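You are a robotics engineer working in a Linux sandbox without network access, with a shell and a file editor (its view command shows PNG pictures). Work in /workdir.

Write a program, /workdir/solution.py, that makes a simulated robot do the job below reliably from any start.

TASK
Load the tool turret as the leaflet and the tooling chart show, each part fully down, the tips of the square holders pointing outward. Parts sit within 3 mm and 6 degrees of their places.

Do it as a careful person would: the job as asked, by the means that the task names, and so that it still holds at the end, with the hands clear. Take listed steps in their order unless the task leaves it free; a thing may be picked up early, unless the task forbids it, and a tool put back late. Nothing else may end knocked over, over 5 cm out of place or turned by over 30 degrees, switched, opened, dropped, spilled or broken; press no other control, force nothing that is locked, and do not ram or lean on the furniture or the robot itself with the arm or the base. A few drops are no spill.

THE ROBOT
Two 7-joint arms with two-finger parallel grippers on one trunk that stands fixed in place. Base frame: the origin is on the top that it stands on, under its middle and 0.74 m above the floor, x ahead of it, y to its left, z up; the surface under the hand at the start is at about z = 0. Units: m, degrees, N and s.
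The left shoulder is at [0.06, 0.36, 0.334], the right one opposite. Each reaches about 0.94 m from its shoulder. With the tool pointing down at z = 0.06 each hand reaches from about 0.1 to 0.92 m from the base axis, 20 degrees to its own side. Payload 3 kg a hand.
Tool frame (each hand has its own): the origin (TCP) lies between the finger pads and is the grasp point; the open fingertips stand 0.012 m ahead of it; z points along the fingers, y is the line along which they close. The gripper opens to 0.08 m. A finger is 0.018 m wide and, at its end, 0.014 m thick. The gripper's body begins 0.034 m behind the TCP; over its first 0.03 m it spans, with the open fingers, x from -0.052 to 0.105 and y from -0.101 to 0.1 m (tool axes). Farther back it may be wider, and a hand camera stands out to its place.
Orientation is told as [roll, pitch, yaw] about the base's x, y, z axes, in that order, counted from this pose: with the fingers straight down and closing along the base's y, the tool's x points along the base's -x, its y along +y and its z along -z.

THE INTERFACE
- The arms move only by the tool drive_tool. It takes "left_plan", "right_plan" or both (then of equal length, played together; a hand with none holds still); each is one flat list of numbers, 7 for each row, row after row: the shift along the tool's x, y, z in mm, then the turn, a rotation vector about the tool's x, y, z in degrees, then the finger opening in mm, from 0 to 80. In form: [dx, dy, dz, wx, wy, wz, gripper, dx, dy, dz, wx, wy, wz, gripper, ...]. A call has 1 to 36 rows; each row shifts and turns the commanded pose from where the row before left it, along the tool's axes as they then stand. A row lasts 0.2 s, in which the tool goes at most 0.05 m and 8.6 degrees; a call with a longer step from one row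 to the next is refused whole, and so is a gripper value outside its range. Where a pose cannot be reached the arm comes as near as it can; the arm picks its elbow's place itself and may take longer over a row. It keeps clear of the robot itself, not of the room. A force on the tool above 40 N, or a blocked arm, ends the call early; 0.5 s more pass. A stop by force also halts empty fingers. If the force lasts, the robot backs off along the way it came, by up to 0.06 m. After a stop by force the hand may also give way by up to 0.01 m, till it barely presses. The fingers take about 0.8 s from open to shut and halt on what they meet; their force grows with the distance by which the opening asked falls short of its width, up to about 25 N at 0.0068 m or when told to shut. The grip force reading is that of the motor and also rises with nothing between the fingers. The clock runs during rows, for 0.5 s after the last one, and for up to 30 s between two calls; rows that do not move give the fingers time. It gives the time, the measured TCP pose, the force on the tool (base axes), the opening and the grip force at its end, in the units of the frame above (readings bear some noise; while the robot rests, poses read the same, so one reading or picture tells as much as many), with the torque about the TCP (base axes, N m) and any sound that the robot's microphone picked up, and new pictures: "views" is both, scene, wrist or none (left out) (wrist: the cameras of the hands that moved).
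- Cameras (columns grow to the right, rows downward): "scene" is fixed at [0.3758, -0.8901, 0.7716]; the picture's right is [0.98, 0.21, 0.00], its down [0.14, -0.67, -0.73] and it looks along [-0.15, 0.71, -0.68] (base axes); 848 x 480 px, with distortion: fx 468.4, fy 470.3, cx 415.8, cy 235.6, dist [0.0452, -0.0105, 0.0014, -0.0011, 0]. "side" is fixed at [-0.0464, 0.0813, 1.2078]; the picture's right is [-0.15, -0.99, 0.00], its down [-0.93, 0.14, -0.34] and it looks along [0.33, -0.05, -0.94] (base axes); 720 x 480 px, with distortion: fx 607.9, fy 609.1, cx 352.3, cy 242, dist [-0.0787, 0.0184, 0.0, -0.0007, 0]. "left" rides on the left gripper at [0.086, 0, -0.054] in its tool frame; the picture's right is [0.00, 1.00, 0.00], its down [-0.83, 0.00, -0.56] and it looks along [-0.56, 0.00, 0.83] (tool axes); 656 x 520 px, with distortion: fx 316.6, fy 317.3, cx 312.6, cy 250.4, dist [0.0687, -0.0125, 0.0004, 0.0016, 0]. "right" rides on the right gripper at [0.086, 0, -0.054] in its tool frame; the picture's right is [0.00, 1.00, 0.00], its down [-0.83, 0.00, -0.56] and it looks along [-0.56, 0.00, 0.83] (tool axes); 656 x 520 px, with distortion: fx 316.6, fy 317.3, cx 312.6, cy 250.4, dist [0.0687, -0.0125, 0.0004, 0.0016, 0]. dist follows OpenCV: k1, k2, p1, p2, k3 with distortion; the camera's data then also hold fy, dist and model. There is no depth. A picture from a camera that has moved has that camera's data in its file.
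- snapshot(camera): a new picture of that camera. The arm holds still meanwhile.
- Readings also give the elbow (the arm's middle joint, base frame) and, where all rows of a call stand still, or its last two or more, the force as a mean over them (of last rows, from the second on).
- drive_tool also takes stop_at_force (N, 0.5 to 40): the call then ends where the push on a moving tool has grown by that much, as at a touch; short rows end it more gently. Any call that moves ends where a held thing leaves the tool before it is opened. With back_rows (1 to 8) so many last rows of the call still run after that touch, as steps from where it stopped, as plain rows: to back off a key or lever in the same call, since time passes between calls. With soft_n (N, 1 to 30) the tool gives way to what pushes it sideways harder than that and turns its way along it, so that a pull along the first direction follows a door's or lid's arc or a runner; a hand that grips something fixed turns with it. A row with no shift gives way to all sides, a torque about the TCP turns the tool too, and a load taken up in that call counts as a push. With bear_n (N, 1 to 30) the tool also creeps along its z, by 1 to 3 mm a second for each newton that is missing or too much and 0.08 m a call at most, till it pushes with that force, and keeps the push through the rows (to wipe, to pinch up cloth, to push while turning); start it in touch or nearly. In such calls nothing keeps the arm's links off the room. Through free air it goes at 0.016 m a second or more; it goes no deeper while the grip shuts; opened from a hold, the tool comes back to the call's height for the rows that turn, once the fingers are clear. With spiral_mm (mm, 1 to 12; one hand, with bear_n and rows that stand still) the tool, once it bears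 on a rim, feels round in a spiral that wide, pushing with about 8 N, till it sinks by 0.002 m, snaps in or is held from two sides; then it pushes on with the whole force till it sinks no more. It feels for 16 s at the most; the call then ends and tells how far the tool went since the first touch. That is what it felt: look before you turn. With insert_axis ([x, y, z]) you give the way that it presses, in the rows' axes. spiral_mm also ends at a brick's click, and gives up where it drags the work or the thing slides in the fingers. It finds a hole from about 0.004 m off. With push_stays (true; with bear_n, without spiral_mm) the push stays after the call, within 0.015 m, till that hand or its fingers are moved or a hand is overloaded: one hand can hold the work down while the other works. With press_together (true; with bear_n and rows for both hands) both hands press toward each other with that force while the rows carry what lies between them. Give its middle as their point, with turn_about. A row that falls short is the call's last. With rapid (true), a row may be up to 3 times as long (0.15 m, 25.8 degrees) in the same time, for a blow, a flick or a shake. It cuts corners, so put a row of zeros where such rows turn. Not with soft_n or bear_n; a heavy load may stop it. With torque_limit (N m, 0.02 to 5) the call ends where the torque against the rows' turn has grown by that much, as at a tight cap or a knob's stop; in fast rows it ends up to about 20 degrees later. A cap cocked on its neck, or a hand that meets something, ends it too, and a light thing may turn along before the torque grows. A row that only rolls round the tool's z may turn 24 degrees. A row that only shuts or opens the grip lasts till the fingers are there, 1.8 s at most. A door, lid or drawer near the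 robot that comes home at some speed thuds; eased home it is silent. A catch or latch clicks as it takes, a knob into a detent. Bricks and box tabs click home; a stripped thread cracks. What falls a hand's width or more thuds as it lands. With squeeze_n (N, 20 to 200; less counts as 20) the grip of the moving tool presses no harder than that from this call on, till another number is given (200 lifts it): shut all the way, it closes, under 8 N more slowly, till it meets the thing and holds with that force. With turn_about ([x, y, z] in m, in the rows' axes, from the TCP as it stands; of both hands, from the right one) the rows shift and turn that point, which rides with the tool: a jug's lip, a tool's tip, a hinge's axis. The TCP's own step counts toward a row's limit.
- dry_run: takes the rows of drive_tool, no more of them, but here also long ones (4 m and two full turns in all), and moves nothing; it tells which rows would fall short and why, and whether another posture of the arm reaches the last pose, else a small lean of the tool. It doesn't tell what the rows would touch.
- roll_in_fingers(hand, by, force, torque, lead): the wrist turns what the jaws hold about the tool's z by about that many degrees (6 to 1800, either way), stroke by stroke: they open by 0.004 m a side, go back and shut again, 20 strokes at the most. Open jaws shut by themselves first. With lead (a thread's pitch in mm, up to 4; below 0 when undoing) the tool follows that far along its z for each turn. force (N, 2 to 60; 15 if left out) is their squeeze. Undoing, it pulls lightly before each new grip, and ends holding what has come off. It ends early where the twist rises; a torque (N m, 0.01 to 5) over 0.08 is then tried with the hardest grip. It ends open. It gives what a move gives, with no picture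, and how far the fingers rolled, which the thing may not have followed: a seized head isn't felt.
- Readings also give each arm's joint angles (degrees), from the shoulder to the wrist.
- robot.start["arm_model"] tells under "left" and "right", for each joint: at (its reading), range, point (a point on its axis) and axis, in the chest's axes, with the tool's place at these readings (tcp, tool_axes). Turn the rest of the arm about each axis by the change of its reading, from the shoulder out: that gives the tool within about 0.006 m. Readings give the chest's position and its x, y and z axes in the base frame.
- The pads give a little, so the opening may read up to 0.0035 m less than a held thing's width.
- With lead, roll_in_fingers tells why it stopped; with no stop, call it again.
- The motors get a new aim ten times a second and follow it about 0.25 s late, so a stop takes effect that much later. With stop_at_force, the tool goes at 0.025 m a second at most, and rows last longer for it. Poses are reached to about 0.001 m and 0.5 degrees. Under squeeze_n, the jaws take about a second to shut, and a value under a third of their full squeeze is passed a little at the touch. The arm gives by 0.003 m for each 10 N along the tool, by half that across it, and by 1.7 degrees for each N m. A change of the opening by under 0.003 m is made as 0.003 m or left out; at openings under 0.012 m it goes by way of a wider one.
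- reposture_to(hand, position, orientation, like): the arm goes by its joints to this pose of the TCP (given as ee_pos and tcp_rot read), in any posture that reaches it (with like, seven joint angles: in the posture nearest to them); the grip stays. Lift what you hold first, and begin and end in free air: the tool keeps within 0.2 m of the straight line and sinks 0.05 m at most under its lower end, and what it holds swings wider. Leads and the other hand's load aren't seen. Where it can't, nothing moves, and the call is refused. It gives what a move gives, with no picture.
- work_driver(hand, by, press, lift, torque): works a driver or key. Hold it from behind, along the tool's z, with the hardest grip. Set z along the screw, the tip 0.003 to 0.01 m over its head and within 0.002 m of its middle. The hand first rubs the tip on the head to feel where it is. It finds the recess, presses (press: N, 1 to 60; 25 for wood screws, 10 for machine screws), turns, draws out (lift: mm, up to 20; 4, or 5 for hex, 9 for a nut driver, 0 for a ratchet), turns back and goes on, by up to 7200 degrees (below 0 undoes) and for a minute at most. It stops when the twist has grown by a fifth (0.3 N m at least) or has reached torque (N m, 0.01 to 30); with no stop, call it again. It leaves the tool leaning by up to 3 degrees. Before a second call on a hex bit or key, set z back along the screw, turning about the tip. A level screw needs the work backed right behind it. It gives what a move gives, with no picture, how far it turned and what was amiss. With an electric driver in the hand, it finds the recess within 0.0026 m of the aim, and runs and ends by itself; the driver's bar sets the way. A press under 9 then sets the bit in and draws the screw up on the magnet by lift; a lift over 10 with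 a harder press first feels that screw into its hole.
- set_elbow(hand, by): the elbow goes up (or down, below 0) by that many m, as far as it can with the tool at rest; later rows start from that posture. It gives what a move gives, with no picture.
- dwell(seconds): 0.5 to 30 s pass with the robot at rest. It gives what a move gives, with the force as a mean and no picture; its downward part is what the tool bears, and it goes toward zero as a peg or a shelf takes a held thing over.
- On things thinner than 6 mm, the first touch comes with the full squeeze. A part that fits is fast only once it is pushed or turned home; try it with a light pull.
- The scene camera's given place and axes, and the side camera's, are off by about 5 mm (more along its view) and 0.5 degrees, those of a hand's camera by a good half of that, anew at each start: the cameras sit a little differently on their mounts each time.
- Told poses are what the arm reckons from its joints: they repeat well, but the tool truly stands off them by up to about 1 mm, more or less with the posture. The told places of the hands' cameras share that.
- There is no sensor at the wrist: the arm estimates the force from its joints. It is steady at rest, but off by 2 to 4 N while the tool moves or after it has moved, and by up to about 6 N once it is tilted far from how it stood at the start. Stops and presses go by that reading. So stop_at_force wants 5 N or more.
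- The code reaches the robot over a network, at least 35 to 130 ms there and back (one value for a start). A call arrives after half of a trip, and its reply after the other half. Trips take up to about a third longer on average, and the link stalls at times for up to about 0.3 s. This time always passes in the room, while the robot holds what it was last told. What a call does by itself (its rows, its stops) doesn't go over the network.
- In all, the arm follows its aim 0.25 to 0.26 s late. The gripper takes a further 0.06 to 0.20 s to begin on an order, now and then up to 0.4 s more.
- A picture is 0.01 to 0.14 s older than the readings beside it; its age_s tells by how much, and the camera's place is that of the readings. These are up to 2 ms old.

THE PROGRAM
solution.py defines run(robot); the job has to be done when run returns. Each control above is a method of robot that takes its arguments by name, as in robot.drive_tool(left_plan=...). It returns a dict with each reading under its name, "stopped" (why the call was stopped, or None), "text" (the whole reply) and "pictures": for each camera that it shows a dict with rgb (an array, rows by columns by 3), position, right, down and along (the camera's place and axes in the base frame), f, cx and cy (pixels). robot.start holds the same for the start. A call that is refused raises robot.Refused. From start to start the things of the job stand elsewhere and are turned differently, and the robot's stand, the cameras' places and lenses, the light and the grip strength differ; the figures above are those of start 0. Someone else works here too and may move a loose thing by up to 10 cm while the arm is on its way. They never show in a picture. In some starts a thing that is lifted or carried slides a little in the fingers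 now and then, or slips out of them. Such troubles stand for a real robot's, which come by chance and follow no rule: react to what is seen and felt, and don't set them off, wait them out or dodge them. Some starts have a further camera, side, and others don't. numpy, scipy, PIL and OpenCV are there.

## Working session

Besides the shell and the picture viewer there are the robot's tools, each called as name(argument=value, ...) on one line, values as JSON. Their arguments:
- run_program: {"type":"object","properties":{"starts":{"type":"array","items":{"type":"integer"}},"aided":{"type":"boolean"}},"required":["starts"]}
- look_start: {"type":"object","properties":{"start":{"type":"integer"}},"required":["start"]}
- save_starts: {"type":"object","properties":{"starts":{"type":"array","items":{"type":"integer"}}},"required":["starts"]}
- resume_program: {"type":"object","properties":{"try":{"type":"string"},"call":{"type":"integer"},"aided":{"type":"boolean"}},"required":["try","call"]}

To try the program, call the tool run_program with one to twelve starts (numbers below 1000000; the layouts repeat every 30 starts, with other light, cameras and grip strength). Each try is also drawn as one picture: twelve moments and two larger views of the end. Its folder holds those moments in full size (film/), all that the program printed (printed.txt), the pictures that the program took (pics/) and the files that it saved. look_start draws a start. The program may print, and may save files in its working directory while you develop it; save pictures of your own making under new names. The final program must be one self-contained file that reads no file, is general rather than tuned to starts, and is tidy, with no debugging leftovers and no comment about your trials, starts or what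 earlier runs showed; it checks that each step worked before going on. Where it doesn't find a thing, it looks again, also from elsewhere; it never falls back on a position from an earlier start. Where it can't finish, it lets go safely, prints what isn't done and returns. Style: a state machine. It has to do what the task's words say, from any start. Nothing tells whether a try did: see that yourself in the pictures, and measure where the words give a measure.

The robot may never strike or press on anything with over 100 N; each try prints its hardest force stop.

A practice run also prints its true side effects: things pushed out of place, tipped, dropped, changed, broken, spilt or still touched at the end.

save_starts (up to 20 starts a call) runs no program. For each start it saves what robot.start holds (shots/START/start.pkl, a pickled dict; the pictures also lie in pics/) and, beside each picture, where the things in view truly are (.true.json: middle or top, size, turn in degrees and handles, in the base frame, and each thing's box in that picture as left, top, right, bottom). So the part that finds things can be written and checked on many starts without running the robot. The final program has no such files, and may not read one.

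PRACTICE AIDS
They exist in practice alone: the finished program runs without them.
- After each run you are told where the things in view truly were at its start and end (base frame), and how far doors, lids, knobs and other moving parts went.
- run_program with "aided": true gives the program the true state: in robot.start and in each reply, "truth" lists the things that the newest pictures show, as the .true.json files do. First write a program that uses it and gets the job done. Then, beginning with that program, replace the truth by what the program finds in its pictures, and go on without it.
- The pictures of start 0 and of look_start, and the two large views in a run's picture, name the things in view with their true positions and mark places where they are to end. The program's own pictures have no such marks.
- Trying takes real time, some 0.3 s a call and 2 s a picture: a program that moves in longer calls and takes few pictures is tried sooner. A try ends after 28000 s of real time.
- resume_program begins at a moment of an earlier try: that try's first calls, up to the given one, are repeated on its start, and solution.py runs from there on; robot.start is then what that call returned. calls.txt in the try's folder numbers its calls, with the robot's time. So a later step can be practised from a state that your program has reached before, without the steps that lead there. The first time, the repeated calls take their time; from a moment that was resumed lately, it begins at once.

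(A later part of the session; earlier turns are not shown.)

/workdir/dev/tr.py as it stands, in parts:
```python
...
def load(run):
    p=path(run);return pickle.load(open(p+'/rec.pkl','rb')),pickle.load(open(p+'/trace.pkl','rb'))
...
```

resume_program(try="runs/027_start219", call=59, aided=true)

```text
start 219: the program ran to its end; ended at 821 s after 442 calls; force stops 0; side effects: none; picture: runs/030_start219/film.png
truly, at the start (base frame, m): round tool holder middle [0.228, 0.18, 0.034], turned -80.0 degrees; round tool holder middle [0.104, 0.187, 0.034], turned -173.0 degrees; round tool holder middle [0.396, -0.16, 0.034], turned -21.0 degrees; round tool holder middle [0.441, -0.235, 0.034], turned 25.0 degrees; square tool holder middle [0.426, 0.234, 0.033], turned -52.0 degrees; square tool holder middle [0.125, -0.123, 0.033], turned -131.0 degrees; blanking stopper middle [0.21, 0.066, 0.022], turned -24.0 degrees; blanking stopper middle [0.467, -0.117, 0.022], turned 41.0 degrees; reducing sleeve middle [0.194, 0.386, 0.019], turned -42.0 degrees; reducing sleeve middle [0.486, -0.359, 0.019], turned -10.0 degrees; twist drill middle [0.409, 0.422, 0.062], turned -121.0 degrees; reamer middle [0.32, -0.402, 0.049], turned -75.0 degrees; boring bar middle [0.456, 0.394, 0.05], turned -121.0 degrees; stock stop middle [0.224, -0.156, 0.034], turned -29.0 degrees; tooling chart middle [0.639, -0.345, 0.133], turned -90.0 degrees; leaflet middle [0.617, 0.102, 0.133], turned -86.0 degrees
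truly, at the end (base frame, m): round tool holder middle [0.34, 0.087, 0.058], turned -82.0 degrees; round tool holder middle [0.426, 0.0, 0.058], turned -140.0 degrees; round tool holder middle [0.28, -0.06, 0.058], turned -68.0 degrees; round tool holder middle [0.401, -0.06, 0.058], turned 97.0 degrees; square tool holder middle [0.409, 0.07, 0.057], turned 45.0 degrees; square tool holder middle [0.242, 0.0, 0.057], turned -179.0 degrees; blanking stopper middle [0.34, -0.086, 0.058], turned -56.0 degrees; blanking stopper middle [0.279, 0.061, 0.058], turned 169.0 degrees; reducing sleeve middle [0.425, 0.0, 0.085], turned 15.0 degrees; reducing sleeve middle [0.28, -0.06, 0.085], turned 36.0 degrees; twist drill middle [0.28, -0.06, 0.122], turned -119.0 degrees; reamer middle [0.425, 0.001, 0.109], turned -114.0 degrees; boring bar middle [0.4, -0.061, 0.11], turned -165.0 degrees; stock stop middle [0.34, 0.086, 0.098], turned 19.0 degrees
The turret is loaded.
```

```bash
cd /workdir/dev; python tr.py 030_start219 -q | cut -c1-150 | head -12; cat > sm.py <<'EOF'
"""one line of oddities per run: sm.py PREFIX"""
import sys,glob,numpy as np,tr
for d in sorted(glob.glob(f'/workdir/runs/{sys.argv[1]}_start*')):
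    run=d.split('/')[-1];L,T=tr.load(run);P=[t[3] for t in T if t[2]=='plan']
    n=lambda s:sum(t[2]=='state' and t[3]==s for t in T)
    low=[round(t[4]*1000) for t in T if t[2]=='lower' and t[4]>0.003]
    print(run,'plans',len(P),'aside',sum(bool(p) and not p['job'] and p['width']>0 for p in P),'none',sum(not p for p in P),'nudge',n('NUDGE'),'lift',n('LIFT'),'review',n('REVIEW'),'inspect',n('INSPECT'),'short',low,'trouble',sum(t[2]=='trouble' for t in T),'cpu',round(T[-1][1]))
EOF
```

```text
51 == PLAN square holder [ 126. -122.   33.] tilt 0 left lean 0 cost 4.3 job 1 q [ 60  11  20 139  -7  31  44]
57 confirm square holder [0.41 0.53 0.5 ] moved [ 1.  -0.9  0. ] err[ 0.5 -0.6 -0.5] tilt 0.0/0
70 lower short 7.2 [0. 0. 0.] 
76 == PLAN red stopper [209.  67.  22.] tilt 0 right lean 15 cost 2.2 job 3 q [ 66  11   8 139 -20  41 -34]
99 == PLAN red stopper [ 466. -117.   22.] tilt 0 right lean 15 cost 2.0 job 8 q [ 21  15   8 132   5  46  19]
117 lower short 17.4 [0. 0. 0.] 
123 == PLAN square holder [434. 303.  32.] tilt 169 left lean 49 cost 4.5 job None q [  10   10   15  143  -44   69 -202]
147 lower short 5.1 [0. 0. 0.] 
150 == PLAN square holder [558. 523.  20.] tilt 90 left lean 15 cost 7.7 job None q [ -1  13 -18 146 -18   9  45]
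174 == PLAN square holder [373. 446.  36.] tilt 0 left lean 15 cost 4.1 job 6 q [ -59    6   26  148 -151  -23  -90]
203 == PLAN round holder [ 396. -160.   34.] tilt 0 left lean 0 cost 1.3 job 2 q [ 55  27   2 112  -2  41 -35]
222 lower short 2.8 [0. 0. 0.] 
```

run_program(starts=[220,221,222,223,224,225,226,227,228,229], aided=true)

```text
start 220: the program ran to its end; ended at 655 s after 391 calls; force stops 0; side effects: none; picture: runs/031_start220/film.png
truly, at the start (base frame, m): round tool holder middle [0.215, 0.292, 0.034], turned 128.0 degrees; round tool holder middle [0.175, 0.168, 0.034], turned 93.0 degrees; round tool holder middle [0.44, -0.583, 0.034], turned 65.0 degrees; round tool holder middle [0.406, -0.233, 0.034], turned 158.0 degrees; square tool holder middle [0.375, 0.059, 0.033], turned -85.0 degrees; square tool holder middle [0.157, -0.239, 0.033], turned -88.0 degrees; blanking stopper middle [0.333, 0.384, 0.022], turned 176.0 degrees; blanking stopper middle [0.32, -0.595, 0.022], turned -2.0 degrees; reducing sleeve middle [0.159, -0.033, 0.019], turned 119.0 degrees; reducing sleeve middle [0.223, -0.232, 0.019], turned -77.0 degrees; twist drill middle [0.389, 0.317, 0.062], turned -91.0 degrees; reamer middle [0.289, -0.524, 0.049], turned -86.0 degrees; boring bar middle [0.444, 0.316, 0.05], turned -91.0 degrees; stock stop middle [0.428, -0.454, 0.034], turned -129.0 degrees; leaflet middle [0.626, -0.015, 0.133], turned -91.0 degrees; tool stand middle [0.389, 0.317, 0.016], turned -91.0 degrees
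truly, at the end (base frame, m): round tool holder middle [0.34, -0.014, 0.058], turned 158.0 degrees; round tool holder middle [0.401, -0.161, 0.058], turned 113.0 degrees; round tool holder middle [0.426, -0.1, 0.058], turned -149.0 degrees; round tool holder middle [0.279, -0.161, 0.058], turned 93.0 degrees; square tool holder middle [0.242, -0.1, 0.057], turned -180.0 degrees; square tool holder middle [0.41, -0.031, 0.057], turned 45.0 degrees; blanking stopper middle [0.34, -0.186, 0.058], turned 98.0 degrees; blanking stopper middle [0.279, -0.039, 0.058], turned 1.0 degrees; reducing sleeve middle [0.425, -0.1, 0.085], turned 179.0 degrees; reducing sleeve middle [0.279, -0.161, 0.085], turned -64.0 degrees; twist drill middle [0.279, -0.161, 0.122], turned -88.0 degrees; reamer middle [0.425, -0.1, 0.109], turned -46.0 degrees; boring bar middle [0.4, -0.161, 0.11], turned -57.0 degrees; stock stop middle [0.34, -0.015, 0.098], turned -84.0 degrees
The turret is loaded.

start 221: the program ran to its end; ended at 718 s after 429 calls; force stops 0; side effects: none; picture: runs/031_start221/film.png
truly, at the start (base frame, m): round tool holder middle [0.47, -0.107, 0.034], turned 45.0 degrees; round tool holder middle [0.177, 0.206, 0.034], turned -62.0 degrees; round tool holder middle [0.463, -0.628, 0.034], turned -122.0 degrees; round tool holder middle [0.373, -0.369, 0.034], turned -10.0 degrees; square tool holder middle [0.105, 0.018, 0.033], turned 96.0 degrees; square tool holder middle [0.452, -0.306, 0.033], turned -105.0 degrees; blanking stopper middle [0.317, 0.294, 0.022], turned -107.0 degrees; blanking stopper middle [0.183, -0.616, 0.022], turned -98.0 degrees; reducing sleeve middle [0.474, -0.036, 0.019], turned 161.0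 degrees; reducing sleeve middle [0.269, -0.714, 0.019], turned -154.0 degrees; twist drill middle [0.334, 0.199, 0.062], turned -82.0 degrees; reamer middle [0.306, -0.601, 0.049], turned -91.0 degrees; boring bar middle [0.388, 0.207, 0.05], turned -82.0 degrees; stock stop middle [0.206, -0.247, 0.034], turned 85.0 degrees; holder stand middle [0.295, -0.475, 0.019], turned -90.0 degrees; tool stand middle [0.306, -0.601, 0.016], turned -91.0 degrees
truly, at the end (base frame, m): round tool holder middle [0.279, -0.261, 0.058], turned -97.0 degrees; round tool holder middle [0.401, -0.261, 0.058], turned -29.0 degrees; round tool holder middle [0.426, -0.2, 0.058], turned -162.0 degrees; round tool holder middle [0.34, -0.114, 0.058], turned 144.0 degrees; square tool holder middle [0.409, -0.13, 0.057], turned 45.0 degrees; square tool holder middle [0.242, -0.2, 0.057], turned 178.0 degrees; blanking stopper middle [0.34, -0.286, 0.058], turned -121.0 degrees; blanking stopper middle [0.279, -0.139, 0.058], turned 48.0 degrees; reducing sleeve middle [0.28, -0.26, 0.085], turned 9.0 degrees; reducing sleeve middle [0.426, -0.2, 0.085], turned -109.0 degrees; twist drill middle [0.279, -0.26, 0.122], turned -18.0 degrees; reamer middle [0.426, -0.2, 0.109], turned -35.0 degrees; boring bar middle [0.401, -0.261, 0.11], turned 52.0 degrees; stock stop middle [0.339, -0.114, 0.098], turned 21.0 degrees; tool stand middle [0.306, -0.601, 0.016], turned -91.0 degrees
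The turret is loaded.

start 222: the program ran to its end; ended at 859 s after 500 calls; force stops 0; side effects: turret round on the floor; picture: runs/031_start222/film.png
truly, at the start (base frame, m): round tool holder middle [0.215, -0.132, 0.034], turned 29.0 degrees; round tool holder middle [0.413, -0.08, 0.034], turned -59.0 degrees; round tool holder middle [0.153, -0.496, 0.034], turned 101.0 degrees; round tool holder middle [0.462, -0.515, 0.034], turned 116.0 degrees; square tool holder middle [0.547, 0.135, 0.033], turned 54.0 degrees; square tool holder middle [0.264, -0.736, 0.033], turned 155.0 degrees; blanking stopper middle [0.409, 0.044, 0.022], turned 109.0 degrees; blanking stopper middle [0.339, -0.341, 0.022], turned -88.0 degrees; reducing sleeve middle [0.324, 0.297, 0.019], turned -88.0 degrees; reducing sleeve middle [0.215, -0.641, 0.019], turned -3.0 degrees; twist drill middle [0.378, 0.228, 0.062], turned -90.0 degrees; reamer middle [0.358, -0.599, 0.049], turned -81.0 degrees; boring bar middle [0.433, 0.228, 0.05], turned -90.0 degrees; stock stop middle [0.41, -0.349, 0.034], turned -149.0 degrees; leaflet middle [0.579, -0.184, 0.133], turned -84.0 degrees; holder stand middle [0.295, -0.475, 0.019], turned -90.0 degrees
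truly, at the end (base frame, m): round tool holder middle [0.401, -0.261, 0.058], turned 32.0 degrees; round tool holder middle [0.28, -0.261, 0.058], turned -78.0 degrees; round tool holder middle [0.34, -0.114, 0.058], turned 76.0 degrees; round tool holder middle [0.032, -0.677, -0.72], turned -72.0 degrees; square tool holder middle [0.242, -0.2, 0.057], turned -180.0 degrees; square tool holder middle [0.41, -0.13, 0.057], turned 45.0 degrees; blanking stopper middle [0.34, -0.286, 0.058], turned 64.0 degrees; blanking stopper middle [0.279, -0.139, 0.058], turned -40.0 degrees; reducing sleeve middle [0.324, 0.297, 0.019], turned -88.0 degrees; reducing sleeve middle [0.215, -0.641, 0.019], turned -3.0 degrees; twist drill middle [0.378, 0.228, 0.062], turned -90.0 degrees; reamer middle [0.358, -0.598, 0.049], turned -81.0 degrees; boring bar middle [0.433, 0.228, 0.05], turned -90.0 degrees; stock stop middle [0.41, -0.349, 0.034], turned -149.0 degrees; tool stand middle [0.358, -0.598, 0.016], turned -81.0 degrees
approach: a round holder is not where it was
lower: the round holder stops 30 mm short
lower: the round holder stops 29 mm short
carry: the right arm was stopped (stopped (right hand): the held thing left the tool; the commanded pose is now the measured one)
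carry: the right arm was stopped (stopped (right hand): the held thing left the tool; the commanded pose is now the measured one)
Not done: round holder in station 5, sleeve in station 2, sleeve in station 5, stock stop in station 7, boring bar in station 4, reamer in station 5, twist drill in station 2

start 223: the program ran to its end; ended at 796 s after 473 calls; force stops 0; side effects: none; picture: runs/031_start223/film.png
truly, at the start (base frame, m): round tool holder middle [0.47, -0.058, 0.034], turned 146.0 degrees; round tool holder middle [0.183, -0.269, 0.034], turned -28.0 degrees; round tool holder middle [0.144, -0.614, 0.034], turned 63.0 degrees; round tool holder middle [0.451, -0.292, 0.034], turned -132.0 degrees; square tool holder middle [0.17, -0.052, 0.033], turned -6.0 degrees; square tool holder middle [0.117, -0.532, 0.02], turned 122.0 degrees; blanking stopper middle [0.181, -0.123, 0.022], turned -21.0 degrees; blanking stopper middle [0.459, -0.511, 0.022], turned -113.0 degrees; reducing sleeve middle [0.081, 0.021, 0.019], turned 102.0 degrees; reducing sleeve middle [0.384, -0.545, 0.019], turned 26.0 degrees; twist drill middle [0.275, 0.228, 0.062], turned -116.0 degrees; reamer middle [0.335, -0.608, 0.049], turned -93.0 degrees; boring bar middle [0.324, 0.205, 0.05], turned -116.0 degrees; stock stop middle [0.376, -0.428, 0.034], turned 56.0 degrees; leaflet middle [0.631, -0.145, 0.133], turned -87.0 degrees; tooling chart middle [0.597, -0.547, 0.133], turned -90.0 degrees
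truly, at the end (base frame, m): round tool holder middle [0.279, -0.261, 0.058], turned -7.0 degrees; round tool holder middle [0.34, -0.114, 0.058], turned -70.0 degrees; round tool holder middle [0.426, -0.2, 0.058], turned 150.0 degrees; round tool holder middle [0.401, -0.261, 0.058], turned -121.0 degrees; square tool holder middle [0.242, -0.2, 0.057], turned -180.0 degrees; square tool holder middle [0.409, -0.13, 0.057], turned 45.0 degrees; blanking stopper middle [0.34, -0.286, 0.058], turned -98.0 degrees; blanking stopper middle [0.28, -0.139, 0.058], turned -144.0 degrees; reducing sleeve middle [0.425, -0.2, 0.085], turned -114.0 degrees; reducing sleeve middle [0.279, -0.261, 0.085], turned 65.0 degrees; twist drill middle [0.279, -0.261, 0.122], turned -45.0 degrees; reamer middle [0.425, -0.2, 0.109], turned -10.0 degrees; boring bar middle [0.4, -0.261, 0.11], turned -71.0 degrees; stock stop middle [0.34, -0.114, 0.098], turned 132.0 degrees; tool stand middle [0.335, -0.608, 0.016], turned -93.0 degrees
lower: the sleeve stops 17 mm short
The turret is loaded.

start 224: the program ran to its end; ended at 789 s after 488 calls; force stops 0; side effects: none; picture: runs/031_start224/film.png
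truly, at the start (base frame, m): round tool holder middle [0.152, 0.043, 0.034], turned 7.0 degrees; round tool holder middle [0.393, 0.103, 0.034], turned -103.0 degrees; round tool holder middle [0.431, -0.432, 0.034], turned 135.0 degrees; round tool holder middle [0.205, -0.161, 0.034], turned 59.0 degrees; square tool holder middle [0.391, 0.3, 0.033], turned 55.0 degrees; square tool holder middle [0.123, -0.157, 0.033], turned -162.0 degrees; blanking stopper middle [0.159, 0.186, 0.022], turned 0.0 degrees; reducing sleeve middle [0.377, 0.184, 0.019], turned 135.0 degrees; reducing sleeve middle [0.366, -0.134, 0.019], turned -141.0 degrees; twist drill middle [0.263, 0.426, 0.062], turned -108.0 degrees; reamer middle [0.276, -0.398, 0.049], turned -96.0 degrees; boring bar middle [0.316, 0.409, 0.05], turned -108.0 degrees; stock stop middle [0.242, -0.492, 0.034], turned 41.0 degrees; leaflet middle [0.555, 0.075, 0.133], turned -85.0 degrees; tool stand middle [0.263, 0.426, 0.016], turned -108.0 degrees
truly, at the end (base frame, m): round tool holder middle [0.351, -0.06, 0.058], turned -20.0 degrees; round tool holder middle [0.29, 0.086, 0.058], turned 13.0 degrees; round tool holder middle [0.229, -0.061, 0.058], turned -161.0 degrees; round tool holder middle [0.376, 0.0, 0.058], turned 19.0 degrees; square tool holder middle [0.192, 0.0, 0.057], turned -180.0 degrees; square tool holder middle [0.359, 0.07, 0.057], turned 47.0 degrees; blanking stopper middle [0.29, -0.086, 0.058], turned 94.0 degrees; blanking stopper middle [0.229, 0.061, 0.058], turned -76.0 degrees; reducing sleeve middle [0.23, -0.061, 0.085], turned 173.0 degrees; reducing sleeve middle [0.376, 0.0, 0.085], turned -144.0 degrees; twist drill middle [0.23, -0.061, 0.122],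 turned -165.0 degrees; reamer middle [0.376, 0.0, 0.109], turned -122.0 degrees; boring bar middle [0.35, -0.06, 0.11], turned -41.0 degrees; stock stop middle [0.291, 0.086, 0.098], turned 87.0 degrees
lower: the round holder stops 19 mm short
lower: the round holder stops 20 mm short
The turret is loaded.

start 225: the program ran to its end; ended at 757 s after 467 calls; force stops 0; side effects: none; picture: runs/031_start225/film.png
truly, at the start (base frame, m): round tool holder middle [0.106, 0.181, 0.034], turned 166.0 degrees; round tool holder middle [0.327, 0.174, 0.02], turned 12.0 degrees; round tool holder middle [0.211, -0.524, 0.034], turned -149.0 degrees; round tool holder middle [0.126, -0.207, 0.034], turned -31.0 degrees; square tool holder middle [0.45, 0.248, 0.033], turned -164.0 degrees; square tool holder middle [0.14, 0.009, 0.033], turned -95.0 degrees; blanking stopper middle [0.223, 0.085, 0.022], turned 37.0 degrees; blanking stopper middle [0.197, -0.322, 0.022], turned 169.0 degrees; reducing sleeve middle [0.187, 0.408, 0.019], turned -62.0 degrees; reducing sleeve middle [0.486, -0.073, 0.019], turned 100.0 degrees; twist drill middle [0.321, 0.438, 0.062], turned -112.0 degrees; reamer middle [0.299, -0.396, 0.049], turned -95.0 degrees; boring bar middle [0.372, 0.417, 0.05], turned -112.0 degrees; stock stop middle [0.374, -0.469, 0.034], turned 160.0 degrees; leaflet middle [0.63, 0.128, 0.133], turned -94.0 degrees; holder stand middle [0.295, 0.282, 0.019], turned -88.0 degrees
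truly, at the end (base frame, m): round tool holder middle [0.28, -0.061, 0.058], turned -92.0 degrees; round tool holder middle [0.34, 0.086, 0.058], turned 144.0 degrees; round tool holder middle [0.426, 0.0, 0.058], turned -142.0 degrees; round tool holder middle [0.4, -0.061, 0.058], turned 53.0 degrees; square tool holder middle [0.242, 0.0, 0.057], turned -180.0 degrees; square tool holder middle [0.409, 0.07, 0.057], turned 45.0 degrees; blanking stopper middle [0.279, 0.061, 0.058], turned 48.0 degrees; blanking stopper middle [0.34, -0.085, 0.058], turned -123.0 degrees; reducing sleeve middle [0.425, 0.0, 0.085], turned 1.0 degrees; reducing sleeve middle [0.28, -0.061, 0.085], turned 173.0 degrees; twist drill middle [0.28, -0.061, 0.122], turned -146.0 degrees; reamer middle [0.425, 0.0, 0.109], turned -112.0 degrees; boring bar middle [0.4, -0.061, 0.11], turned -98.0 degrees; stock stop middle [0.34, 0.085, 0.098], turned -69.0 degrees
carry: the right arm was stopped (stopped (right hand): the held thing left the tool; the commanded pose is now the measured one)
The turret is loaded.

start 226: the program ran to its end; ended at 736 s after 453 calls; force stops 0; side effects: none; picture: runs/031_start226/film.png
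truly, at the start (base frame, m): round tool holder middle [0.492, 0.207, 0.034], turned -90.0 degrees; round tool holder middle [0.278, 0.035, 0.034], turned 52.0 degrees; round tool holder middle [0.41, -0.313, 0.034], turned -92.0 degrees; round tool holder middle [0.188, -0.093, 0.034], turned 66.0 degrees; square tool holder middle [0.323, 0.418, 0.033], turned -72.0 degrees; square tool holder middle [0.127, -0.201, 0.033], turned 147.0 degrees; blanking stopper middle [0.176, 0.069, 0.022], turned -57.0 degrees; blanking stopper middle [0.204, -0.011, 0.022], turned 24.0 degrees; reducing sleeve middle [0.1, 0.236, 0.019], turned 35.0 degrees; reducing sleeve middle [0.186, -0.566, 0.019], turned -70.0 degrees; twist drill middle [0.335, 0.288, 0.062], turned -88.0 degrees; reamer middle [0.376, -0.53, 0.049], turned -56.0 degrees; boring bar middle [0.39, 0.29, 0.05], turned -88.0 degrees; stock stop middle [0.266, -0.22, 0.034], turned 96.0 degrees; holder stand middle [0.295, -0.375, 0.019], turned -90.0 degrees; leaflet middle [0.637, -0.068, 0.133], turned -95.0 degrees
truly, at the end (base frame, m): round tool holder middle [0.28, -0.16, 0.058], turned 135.0 degrees; round tool holder middle [0.34, -0.014, 0.058], turned 25.0 degrees; round tool holder middle [0.401, -0.161, 0.058], turned -32.0 degrees; round tool holder middle [0.426, -0.1, 0.058], turned 35.0 degrees; square tool holder middle [0.41, -0.031, 0.057], turned 45.0 degrees; square tool holder middle [0.242, -0.1, 0.057], turned -180.0 degrees; blanking stopper middle [0.279, -0.039, 0.058], turned -103.0 degrees; blanking stopper middle [0.34, -0.186, 0.058], turned 35.0 degrees; reducing sleeve middle [0.28, -0.16, 0.085], turned 128.0 degrees; reducing sleeve middle [0.426, -0.1, 0.085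], turned -156.0 degrees; twist drill middle [0.28, -0.16, 0.122], turned 10.0 degrees; reamer middle [0.426, -0.1, 0.109], turned -10.0 degrees; boring bar middle [0.401, -0.161, 0.11], turned -28.0 degrees; stock stop middle [0.341, -0.014, 0.098], turned 128.0 degrees
grip: a square holder is not where it was
The turret is loaded.

start 227: the program ran to its end; ended at 658 s after 334 calls; force stops 0; side effects: none; picture: runs/031_start227/film.png
truly, at the start (base frame, m): round tool holder middle [0.183, 0.702, 0.034], turned -173.0 degrees; round tool holder middle [0.415, 0.356, 0.034], turned -90.0 degrees; round tool holder middle [0.198, 0.135, 0.034], turned 17.0 degrees; round tool holder middle [0.146, 0.213, 0.034], turned -2.0 degrees; square tool holder middle [0.149, 0.532, 0.033], turned -156.0 degrees; square tool holder middle [0.347, 0.041, 0.033], turned 88.0 degrees; blanking stopper middle [0.439, 0.534, 0.022], turned 125.0 degrees; blanking stopper middle [0.446, -0.111, 0.022], turned 158.0 degrees; reducing sleeve middle [0.192, 0.405, 0.019], turned -153.0 degrees; reducing sleeve middle [0.206, 0.063, 0.019], turned -104.0 degrees; twist drill middle [0.33, 0.609, 0.062], turned -97.0 degrees; reamer middle [0.204, -0.215, 0.049], turned -116.0 degrees; boring bar middle [0.385, 0.602, 0.05], turned -97.0 degrees; stock stop middle [0.127, 0.063, 0.034], turned 115.0 degrees; leaflet middle [0.561, 0.279, 0.133], turned -87.0 degrees; holder stand middle [0.295, 0.475, 0.019], turned -90.0 degrees
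truly, at the end (base frame, m): round tool holder middle [0.183, 0.702, 0.034], turned -173.0 degrees; round tool holder middle [0.403, -0.301, 0.034], turned 31.0 degrees; round tool holder middle [0.198, 0.135, 0.034], turned 17.0 degrees; round tool holder middle [0.146, 0.213, 0.034], turned -2.0 degrees; square tool holder middle [0.242, 0.2, 0.057], turned -180.0 degrees; square tool holder middle [0.614, 0.027, 0.02], turned 25.0 degrees; blanking stopper middle [0.279, 0.261, 0.058], turned -10.0 degrees; blanking stopper middle [0.34, 0.114, 0.058], turned -176.0 degrees; reducing sleeve middle [0.192, 0.405, 0.019], turned -153.0 degrees; reducing sleeve middle [0.206, 0.063, 0.019], turned -104.0 degrees; twist drill middle [0.33, 0.609, 0.062], turned -97.0 degrees; reamer middle [0.204, -0.215, 0.049], turned -116.0 degrees; boring bar middle [0.385, 0.602, 0.05], turned -97.0 degrees; stock stop middle [0.127, 0.063, 0.034], turned 115.0 degrees; tool stand middle [0.33, 0.609, 0.016], turned -97.0 degrees
carry: the right arm was stopped (stopped (right hand): the held thing left the tool; the commanded pose is now the measured one)
Not done: square holder in station 6, round holder in station 2, round holder in station 4, round holder in station 5, round holder in station 7, sleeve in station 2, sleeve in station 5, stock stop in station 7, boring bar in station 4, reamer in station 5, twist drill in station 2

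start 228: the program ran to its end; ended at 742 s after 428 calls; force stops 0; side effects: none; picture: runs/031_start228/film.png
truly, at the start (base frame, m): round tool holder middle [0.534, 0.64, 0.034], turned 91.0 degrees; round tool holder middle [0.401, 0.348, 0.034], turned -76.0 degrees; round tool holder middle [0.186, 0.164, 0.034], turned 71.0 degrees; round tool holder middle [0.43, -0.018, 0.034], turned -179.0 degrees; square tool holder middle [0.09, 0.573, 0.033], turned -20.0 degrees; square tool holder middle [0.229, 0.081, 0.033], turned -173.0 degrees; blanking stopper middle [0.177, 0.718, 0.022], turned 98.0 degrees; blanking stopper middle [0.107, 0.108, 0.022], turned 92.0 degrees; reducing sleeve middle [0.434, 0.697, 0.019], turned 126.0 degrees; reducing sleeve middle [0.366, 0.102, 0.019], turned 59.0 degrees; twist drill middle [0.274, 0.643, 0.062], turned -86.0 degrees; reamer middle [0.275, -0.146, 0.049], turned -91.0 degrees; boring bar middle [0.329, 0.646, 0.05], turned -86.0 degrees; stock stop middle [0.141, -0.188, 0.034], turned 37.0 degrees; leaflet middle [0.554, 0.286, 0.133], turned -94.0 degrees; holder stand middle [0.245, 0.525, 0.019], turned -90.0 degrees
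truly, at the end (base frame, m): round tool holder middle [0.376, 0.25, 0.058], turned 151.0 degrees; round tool holder middle [0.351, 0.189, 0.058], turned -156.0 degrees; round tool holder middle [0.29, 0.336, 0.058], turned -151.0 degrees; round tool holder middle [0.229, 0.189, 0.058], turned -27.0 degrees; square tool holder middle [0.36, 0.319, 0.057], turned 45.0 degrees; square tool holder middle [0.191, 0.25, 0.057], turned 179.0 degrees; blanking stopper middle [0.229, 0.31, 0.058], turned 7.0 degrees; blanking stopper middle [0.29, 0.164, 0.058], turned -74.0 degrees; reducing sleeve middle [0.375, 0.25, 0.085], turned 138.0 degrees; reducing sleeve middle [0.229, 0.189, 0.085], turned 55.0 degrees; twist drill middle [0.229, 0.189, 0.122], turned 178.0 degrees; reamer middle [0.375, 0.25, 0.109], turned -94.0 degrees; boring bar middle [0.351, 0.189, 0.11], turned -164.0 degrees; stock stop middle [0.29, 0.337, 0.098], turned -9.0 degrees; tool stand middle [0.274, 0.643, 0.016], turned -86.0 degrees; holder stand middle [0.245, 0.525, 0.019], turned -90.0 degrees
The turret is loaded.

start 229: the program ran to its end; ended at 710 s after 414 calls; force stops 0; side effects: none; picture: runs/031_start229/film.png
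truly, at the start (base frame, m): round tool holder middle [0.473, 0.191, 0.034], turned 40.0 degrees; round tool holder middle [0.336, 0.246, 0.034], turned -58.0 degrees; round tool holder middle [0.19, 0.04, 0.034], turned 6.0 degrees; round tool holder middle [0.452, -0.121, 0.034], turned 65.0 degrees; square tool holder middle [0.441, 0.419, 0.033], turned 54.0 degrees; square tool holder middle [0.302, -0.04, 0.033], turned 153.0 degrees; blanking stopper middle [0.388, 0.321, 0.022], turned -59.0 degrees; blanking stopper middle [0.357, -0.361, 0.022], turned 81.0 degrees; reducing sleeve middle [0.148, 0.24, 0.019], turned -78.0 degrees; reducing sleeve middle [0.09, -0.198, 0.019], turned -147.0 degrees; twist drill middle [0.218, 0.532, 0.062], turned -85.0 degrees; reamer middle [0.319, -0.296, 0.049], turned -93.0 degrees; boring bar middle [0.272, 0.536, 0.05], turned -85.0 degrees; stock stop middle [0.452, -0.229, 0.034], turned -130.0 degrees; leaflet middle [0.647, 0.162, 0.133], turned -93.0 degrees; holder stand middle [0.295, 0.375, 0.019], turned -90.0 degrees
truly, at the end (base frame, m): round tool holder middle [0.401, 0.04, 0.058], turned -3.0 degrees; round tool holder middle [0.426, 0.101, 0.058], turned -148.0 degrees; round tool holder middle [0.34, 0.186, 0.058], turned 57.0 degrees; round tool holder middle [0.279, 0.039, 0.058], turned 85.0 degrees; square tool holder middle [0.242, 0.1, 0.057], turned -180.0 degrees; square tool holder middle [0.409, 0.17, 0.057], turned 45.0 degrees; blanking stopper middle [0.34, 0.014, 0.058], turned -148.0 degrees; blanking stopper middle [0.279, 0.161, 0.058], turned -136.0 degrees; reducing sleeve middle [0.279, 0.039, 0.085], turned 3.0 degrees; reducing sleeve middle [0.426, 0.1, 0.085],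 turned -166.0 degrees; twist drill middle [0.279, 0.039, 0.122], turned -177.0 degrees; reamer middle [0.426, 0.1, 0.109], turned 76.0 degrees; boring bar middle [0.401, 0.04, 0.11], turned -94.0 degrees; stock stop middle [0.34, 0.185, 0.098], turned -75.0 degrees; tool stand middle [0.218, 0.532, 0.016], turned -85.0 degrees
The turret is loaded.
```

```bash
cd /workdir/dev; cat /tmp/surv_b.txt | cut -c1-150 | grep -v "^0.*{}$" | head -30; python sm.py 031; python sm.py 024;  python tr.py 031_start222 -q | cut -c1-150 | sed -n '5,60p'
```

```text
     red stopper [0.293 0.193 0.023] err [ 0.9 -1.2  0.2] tilt 19 159 dyaw 0
     red stopper [0.206 0.072 0.022] err [-0.4  0.2  0. ] tilt 0 180 dyaw 0
     tooling chart [ 0.632 -0.599  0.133] err [-8.4  4.1 -0.5] tilt 0 0 dyaw -4.1
031_start220 plans 14 aside 0 none 0 nudge 0 lift 14 review 0 inspect 1 short [] trouble 0 cpu 124
031_start221 plans 15 aside 1 none 0 nudge 0 lift 15 review 0 inspect 1 short [] trouble 0 cpu 160
031_start222 plans 15 aside 1 none 4 nudge 0 lift 10 review 7 inspect 0 short [28, 37, 30, 37, 29] trouble 5 cpu 184
031_start223 plans 16 aside 1 none 0 nudge 0 lift 16 review 1 inspect 1 short [4, 22, 17, 39] trouble 1 cpu 171
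031_start224 plans 15 aside 0 none 0 nudge 0 lift 15 review 2 inspect 1 short [32, 19, 32, 20, 40] trouble 2 cpu 169
031_start225 plans 17 aside 1 none 0 nudge 0 lift 16 review 1 inspect 1 short [28, 28] trouble 1 cpu 175
031_start226 plans 17 aside 2 none 0 nudge 0 lift 16 review 1 inspect 1 short [6] trouble 1 cpu 153
031_start227 plans 9 aside 1 none 4 nudge 0 lift 5 review 4 inspect 0 short [] trouble 1 cpu 257
031_start228 plans 14 aside 0 none 0 nudge 0 lift 14 review 0 inspect 1 short [28, 19] trouble 0 cpu 158
031_start229 plans 15 aside 0 none 0 nudge 0 lift 14 review 2 inspect 1 short [29, 17, 36] trouble 0 cpu 168
024_start127 plans 21 aside 2 none 0 nudge 0 lift 19 review 4 inspect 1 short [] trouble 3 cpu 190
024_start130 plans 14 aside 0 none 0 nudge 0 lift 14 review 0 inspect 1 short [] trouble 0 cpu 135
024_start131 plans 15 aside 1 none 0 nudge 0 lift 15 review 0 inspect 1 short [12] trouble 0 cpu 159
024_start132 plans 15 aside 0 none 0 nudge 0 lift 14 review 2 inspect 1 short [24] trouble 1 cpu 144
024_start134 plans 15 aside 0 none 0 nudge 0 lift 15 review 1 inspect 1 short [7] trouble 0 cpu 175
024_start136 plans 14 aside 0 none 0 nudge 0 lift 14 review 0 inspect 1 short [] trouble 0 cpu 148
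024_start139 plans 16 aside 1 none 0 nudge 0 lift 15 review 2 inspect 1 short [] trouble 1 cpu 202
024_start140 plans 16 aside 1 none 0 nudge 0 lift 15 review 3 inspect 1 short [15, 39] trouble 1 cpu 225
95 confirm square holder [0.54 0.57 0.53] moved [ 0.7 -0.1  0. ] err[ 0.7 -0.  -0.5] tilt 0.0/0
110 == PLAN red stopper [409.  44.  22.] tilt 0 left lean 0 cost 1.7 job 3 q [ 33  11   9 143  -4  26   2]
133 == PLAN red stopper [ 339. -342.   22.] tilt 0 left lean 0 cost 3.2 job 8 q [ 46  58  34  69 -33  62  -9]
139 flange 0.00 err[ 0.3 -0.3  0. ] tilt 0.0/0
152 == PLAN round holder [412. -81.  34.] tilt 0 left lean 0 cost 2.8 job 2 q [ 37  20  14 124  -8  37 -58]
172 == PLAN round holder [ 215. -132.   34.] tilt 0 left lean 0 cost 1.8 job 4 q [  60   14   12  134   -5   32 -152]
192 == PLAN round holder [ 462. -515.   34.] tilt 0 right lean 15 cost 1.4 job 5 q [-26   8   6 140  -3  47  -3]
199 confirm round holder [-0.71  0.14  0.06] moved [ 4. -1.  0.] err[-15.2  55.7   8. ] tilt 0.0/76
199 confirm round holder [-0.71  0.14  0.06] moved [ 4. -1.  0.] err[-15.2  55.7   8. ] tilt 0.0/76
199 !! TROUBLE a round holder is not where it was
200 --REVIEW cpu 90 real 731
206 confirm round holder [-0.44  0.25  0.08] moved [ 0.  -0.7  0. ] err[-16.2  48.   14. ] tilt 0.0/90
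206 == PLAN round holder [ 153. -497.   34.] tilt 0 right lean 45 cost 5.4 job 7 q [-46 -11 -11 167  -2  68   2]
226 lower short 36.9 [0. 0. 0.] 
229 lower short 29.7 [0. 0. 0.] 
229 !! TROUBLE the round holder stops 30 mm short
239 lower short 36.8 [0. 0. 0.] 
242 lower short 29.5 [0. 0. 0.] 
242 !! TROUBLE the round holder stops 29 mm short
248 STOP stopped (right hand): the held thing left the tool; the commanded pose is now the measured
248 !! TROUBLE the right arm was stopped (stopped (right hand): the held thing left the tool; the commanded pose is now the measured one)
249 --REVIEW cpu 113 real 863
255 == PLAN round holder [ 431. -741.   20.] tilt 90 right lean 30 cost 5.1 job 7 q [-25  30 -13 115 -22  56 -40]
283 == PLAN round holder [ 479. -563.   20.] tilt 90 right lean 15 cost 6.9 job None q [  6  12 -30 151 -32  10  80]
309 confirm round holder [0.23 0.53 0.19] moved [ 1.4 -1.4  0. ] err[-8.6  4.6  0. ] tilt 0.0/0
309 --REVIEW cpu 143 real 1006
315 confirm round holder [0.25 0.6  0.23] moved [ 2.4 -0.5  0. ] err[-7.6  5.5  0. ] tilt 0.0/0
315 == PLAN round holder [ 330. -746.   34.] tilt 0 right lean 15 cost 1.4 job 5 q [-34  10 -18 139 -19  37 -56]
325 STOP stopped (right hand): the held thing left the tool; the commanded pose is now the measured
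325 !! TROUBLE the right arm was stopped (stopped (right hand): the held thing left the tool; the commanded pose is now the measured one)
326 --REVIEW cpu 147 real 1054
376 == PLAN None
376 --REVIEW cpu 162 real 1173
415 == PLAN None
415 --REVIEW cpu 171 real 1243
457 == PLAN None
457 --REVIEW cpu 178 real 1329
499 == PLAN None
499 --LET_GO cpu 184 real 1416
calls 501 cpu 184 real 1422
```

```bash
cd /workdir; ls; ls dev; ls runs | tail -30; wc -l src/*.py
```

```text
dev
pics
runs
shots
solution.py
src
start0
view
__pycache__
all.sh
ba0.py
build.py
c1.py
c2.py
cal0.npy
ch.py
col.pkl
crops.py
cs.py
data.py
dk.py
dr.py
dry.py
ed.py
ends.py
exp1.py
fake.py
final_a.py
hook.py
kin0.py
ld.py
ld2.py
lib0.py
lib1.py
lint.py
lk.py
ls.py
lv.py
m1.py
m2.py
m3.py
mc.py
mont.py
mt.py
mt2.py
mt3.py
mt4.py
p1.py
p2.py
pf.py
pl.py
rp.py
rv.py
safe_017.py
scenes
shp.py
sl.py
sm.py
so.py
so2.py
so3.py
so4.py
sp.py
spot.py
st.py
survey.py
t1.py
t2.py
t3.py
top.py
tr.py
truth.py
tt.py
v1.py
v2.py
v3.py
v4.py
v5.py
v6.py
vis0.py
why.py
why2.py
why3.py
why4.py
why5.py
x_drop.py
x_dry.py
x_keep.py
x_prof.py
x_rp.py
x_survey.py
zm.py
026_start203
026_start204
026_start205
026_start206
026_start207
026_start208
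026_start209
027_start210
027_start211
027_start212
027_start213
027_start214
027_start215
027_start216
027_start217
027_start218
027_start219
028_start219
029_start219
030_start219
031_start220
031_start221
031_start222
031_start223
031_start224
031_start225
031_start226
031_start227
031_start228
031_start229
    19 src/p0_head.py
   160 src/p1_geometry.py
   218 src/p2_things.py
   151 src/p3_arm.py
   297 src/p4_vision.py
   444 src/p5_scene.py
   192 src/p6_motion.py
   339 src/p7_planning.py
    53 src/p8_looking.py
   334 src/p9_machine.py
  2207 total
```

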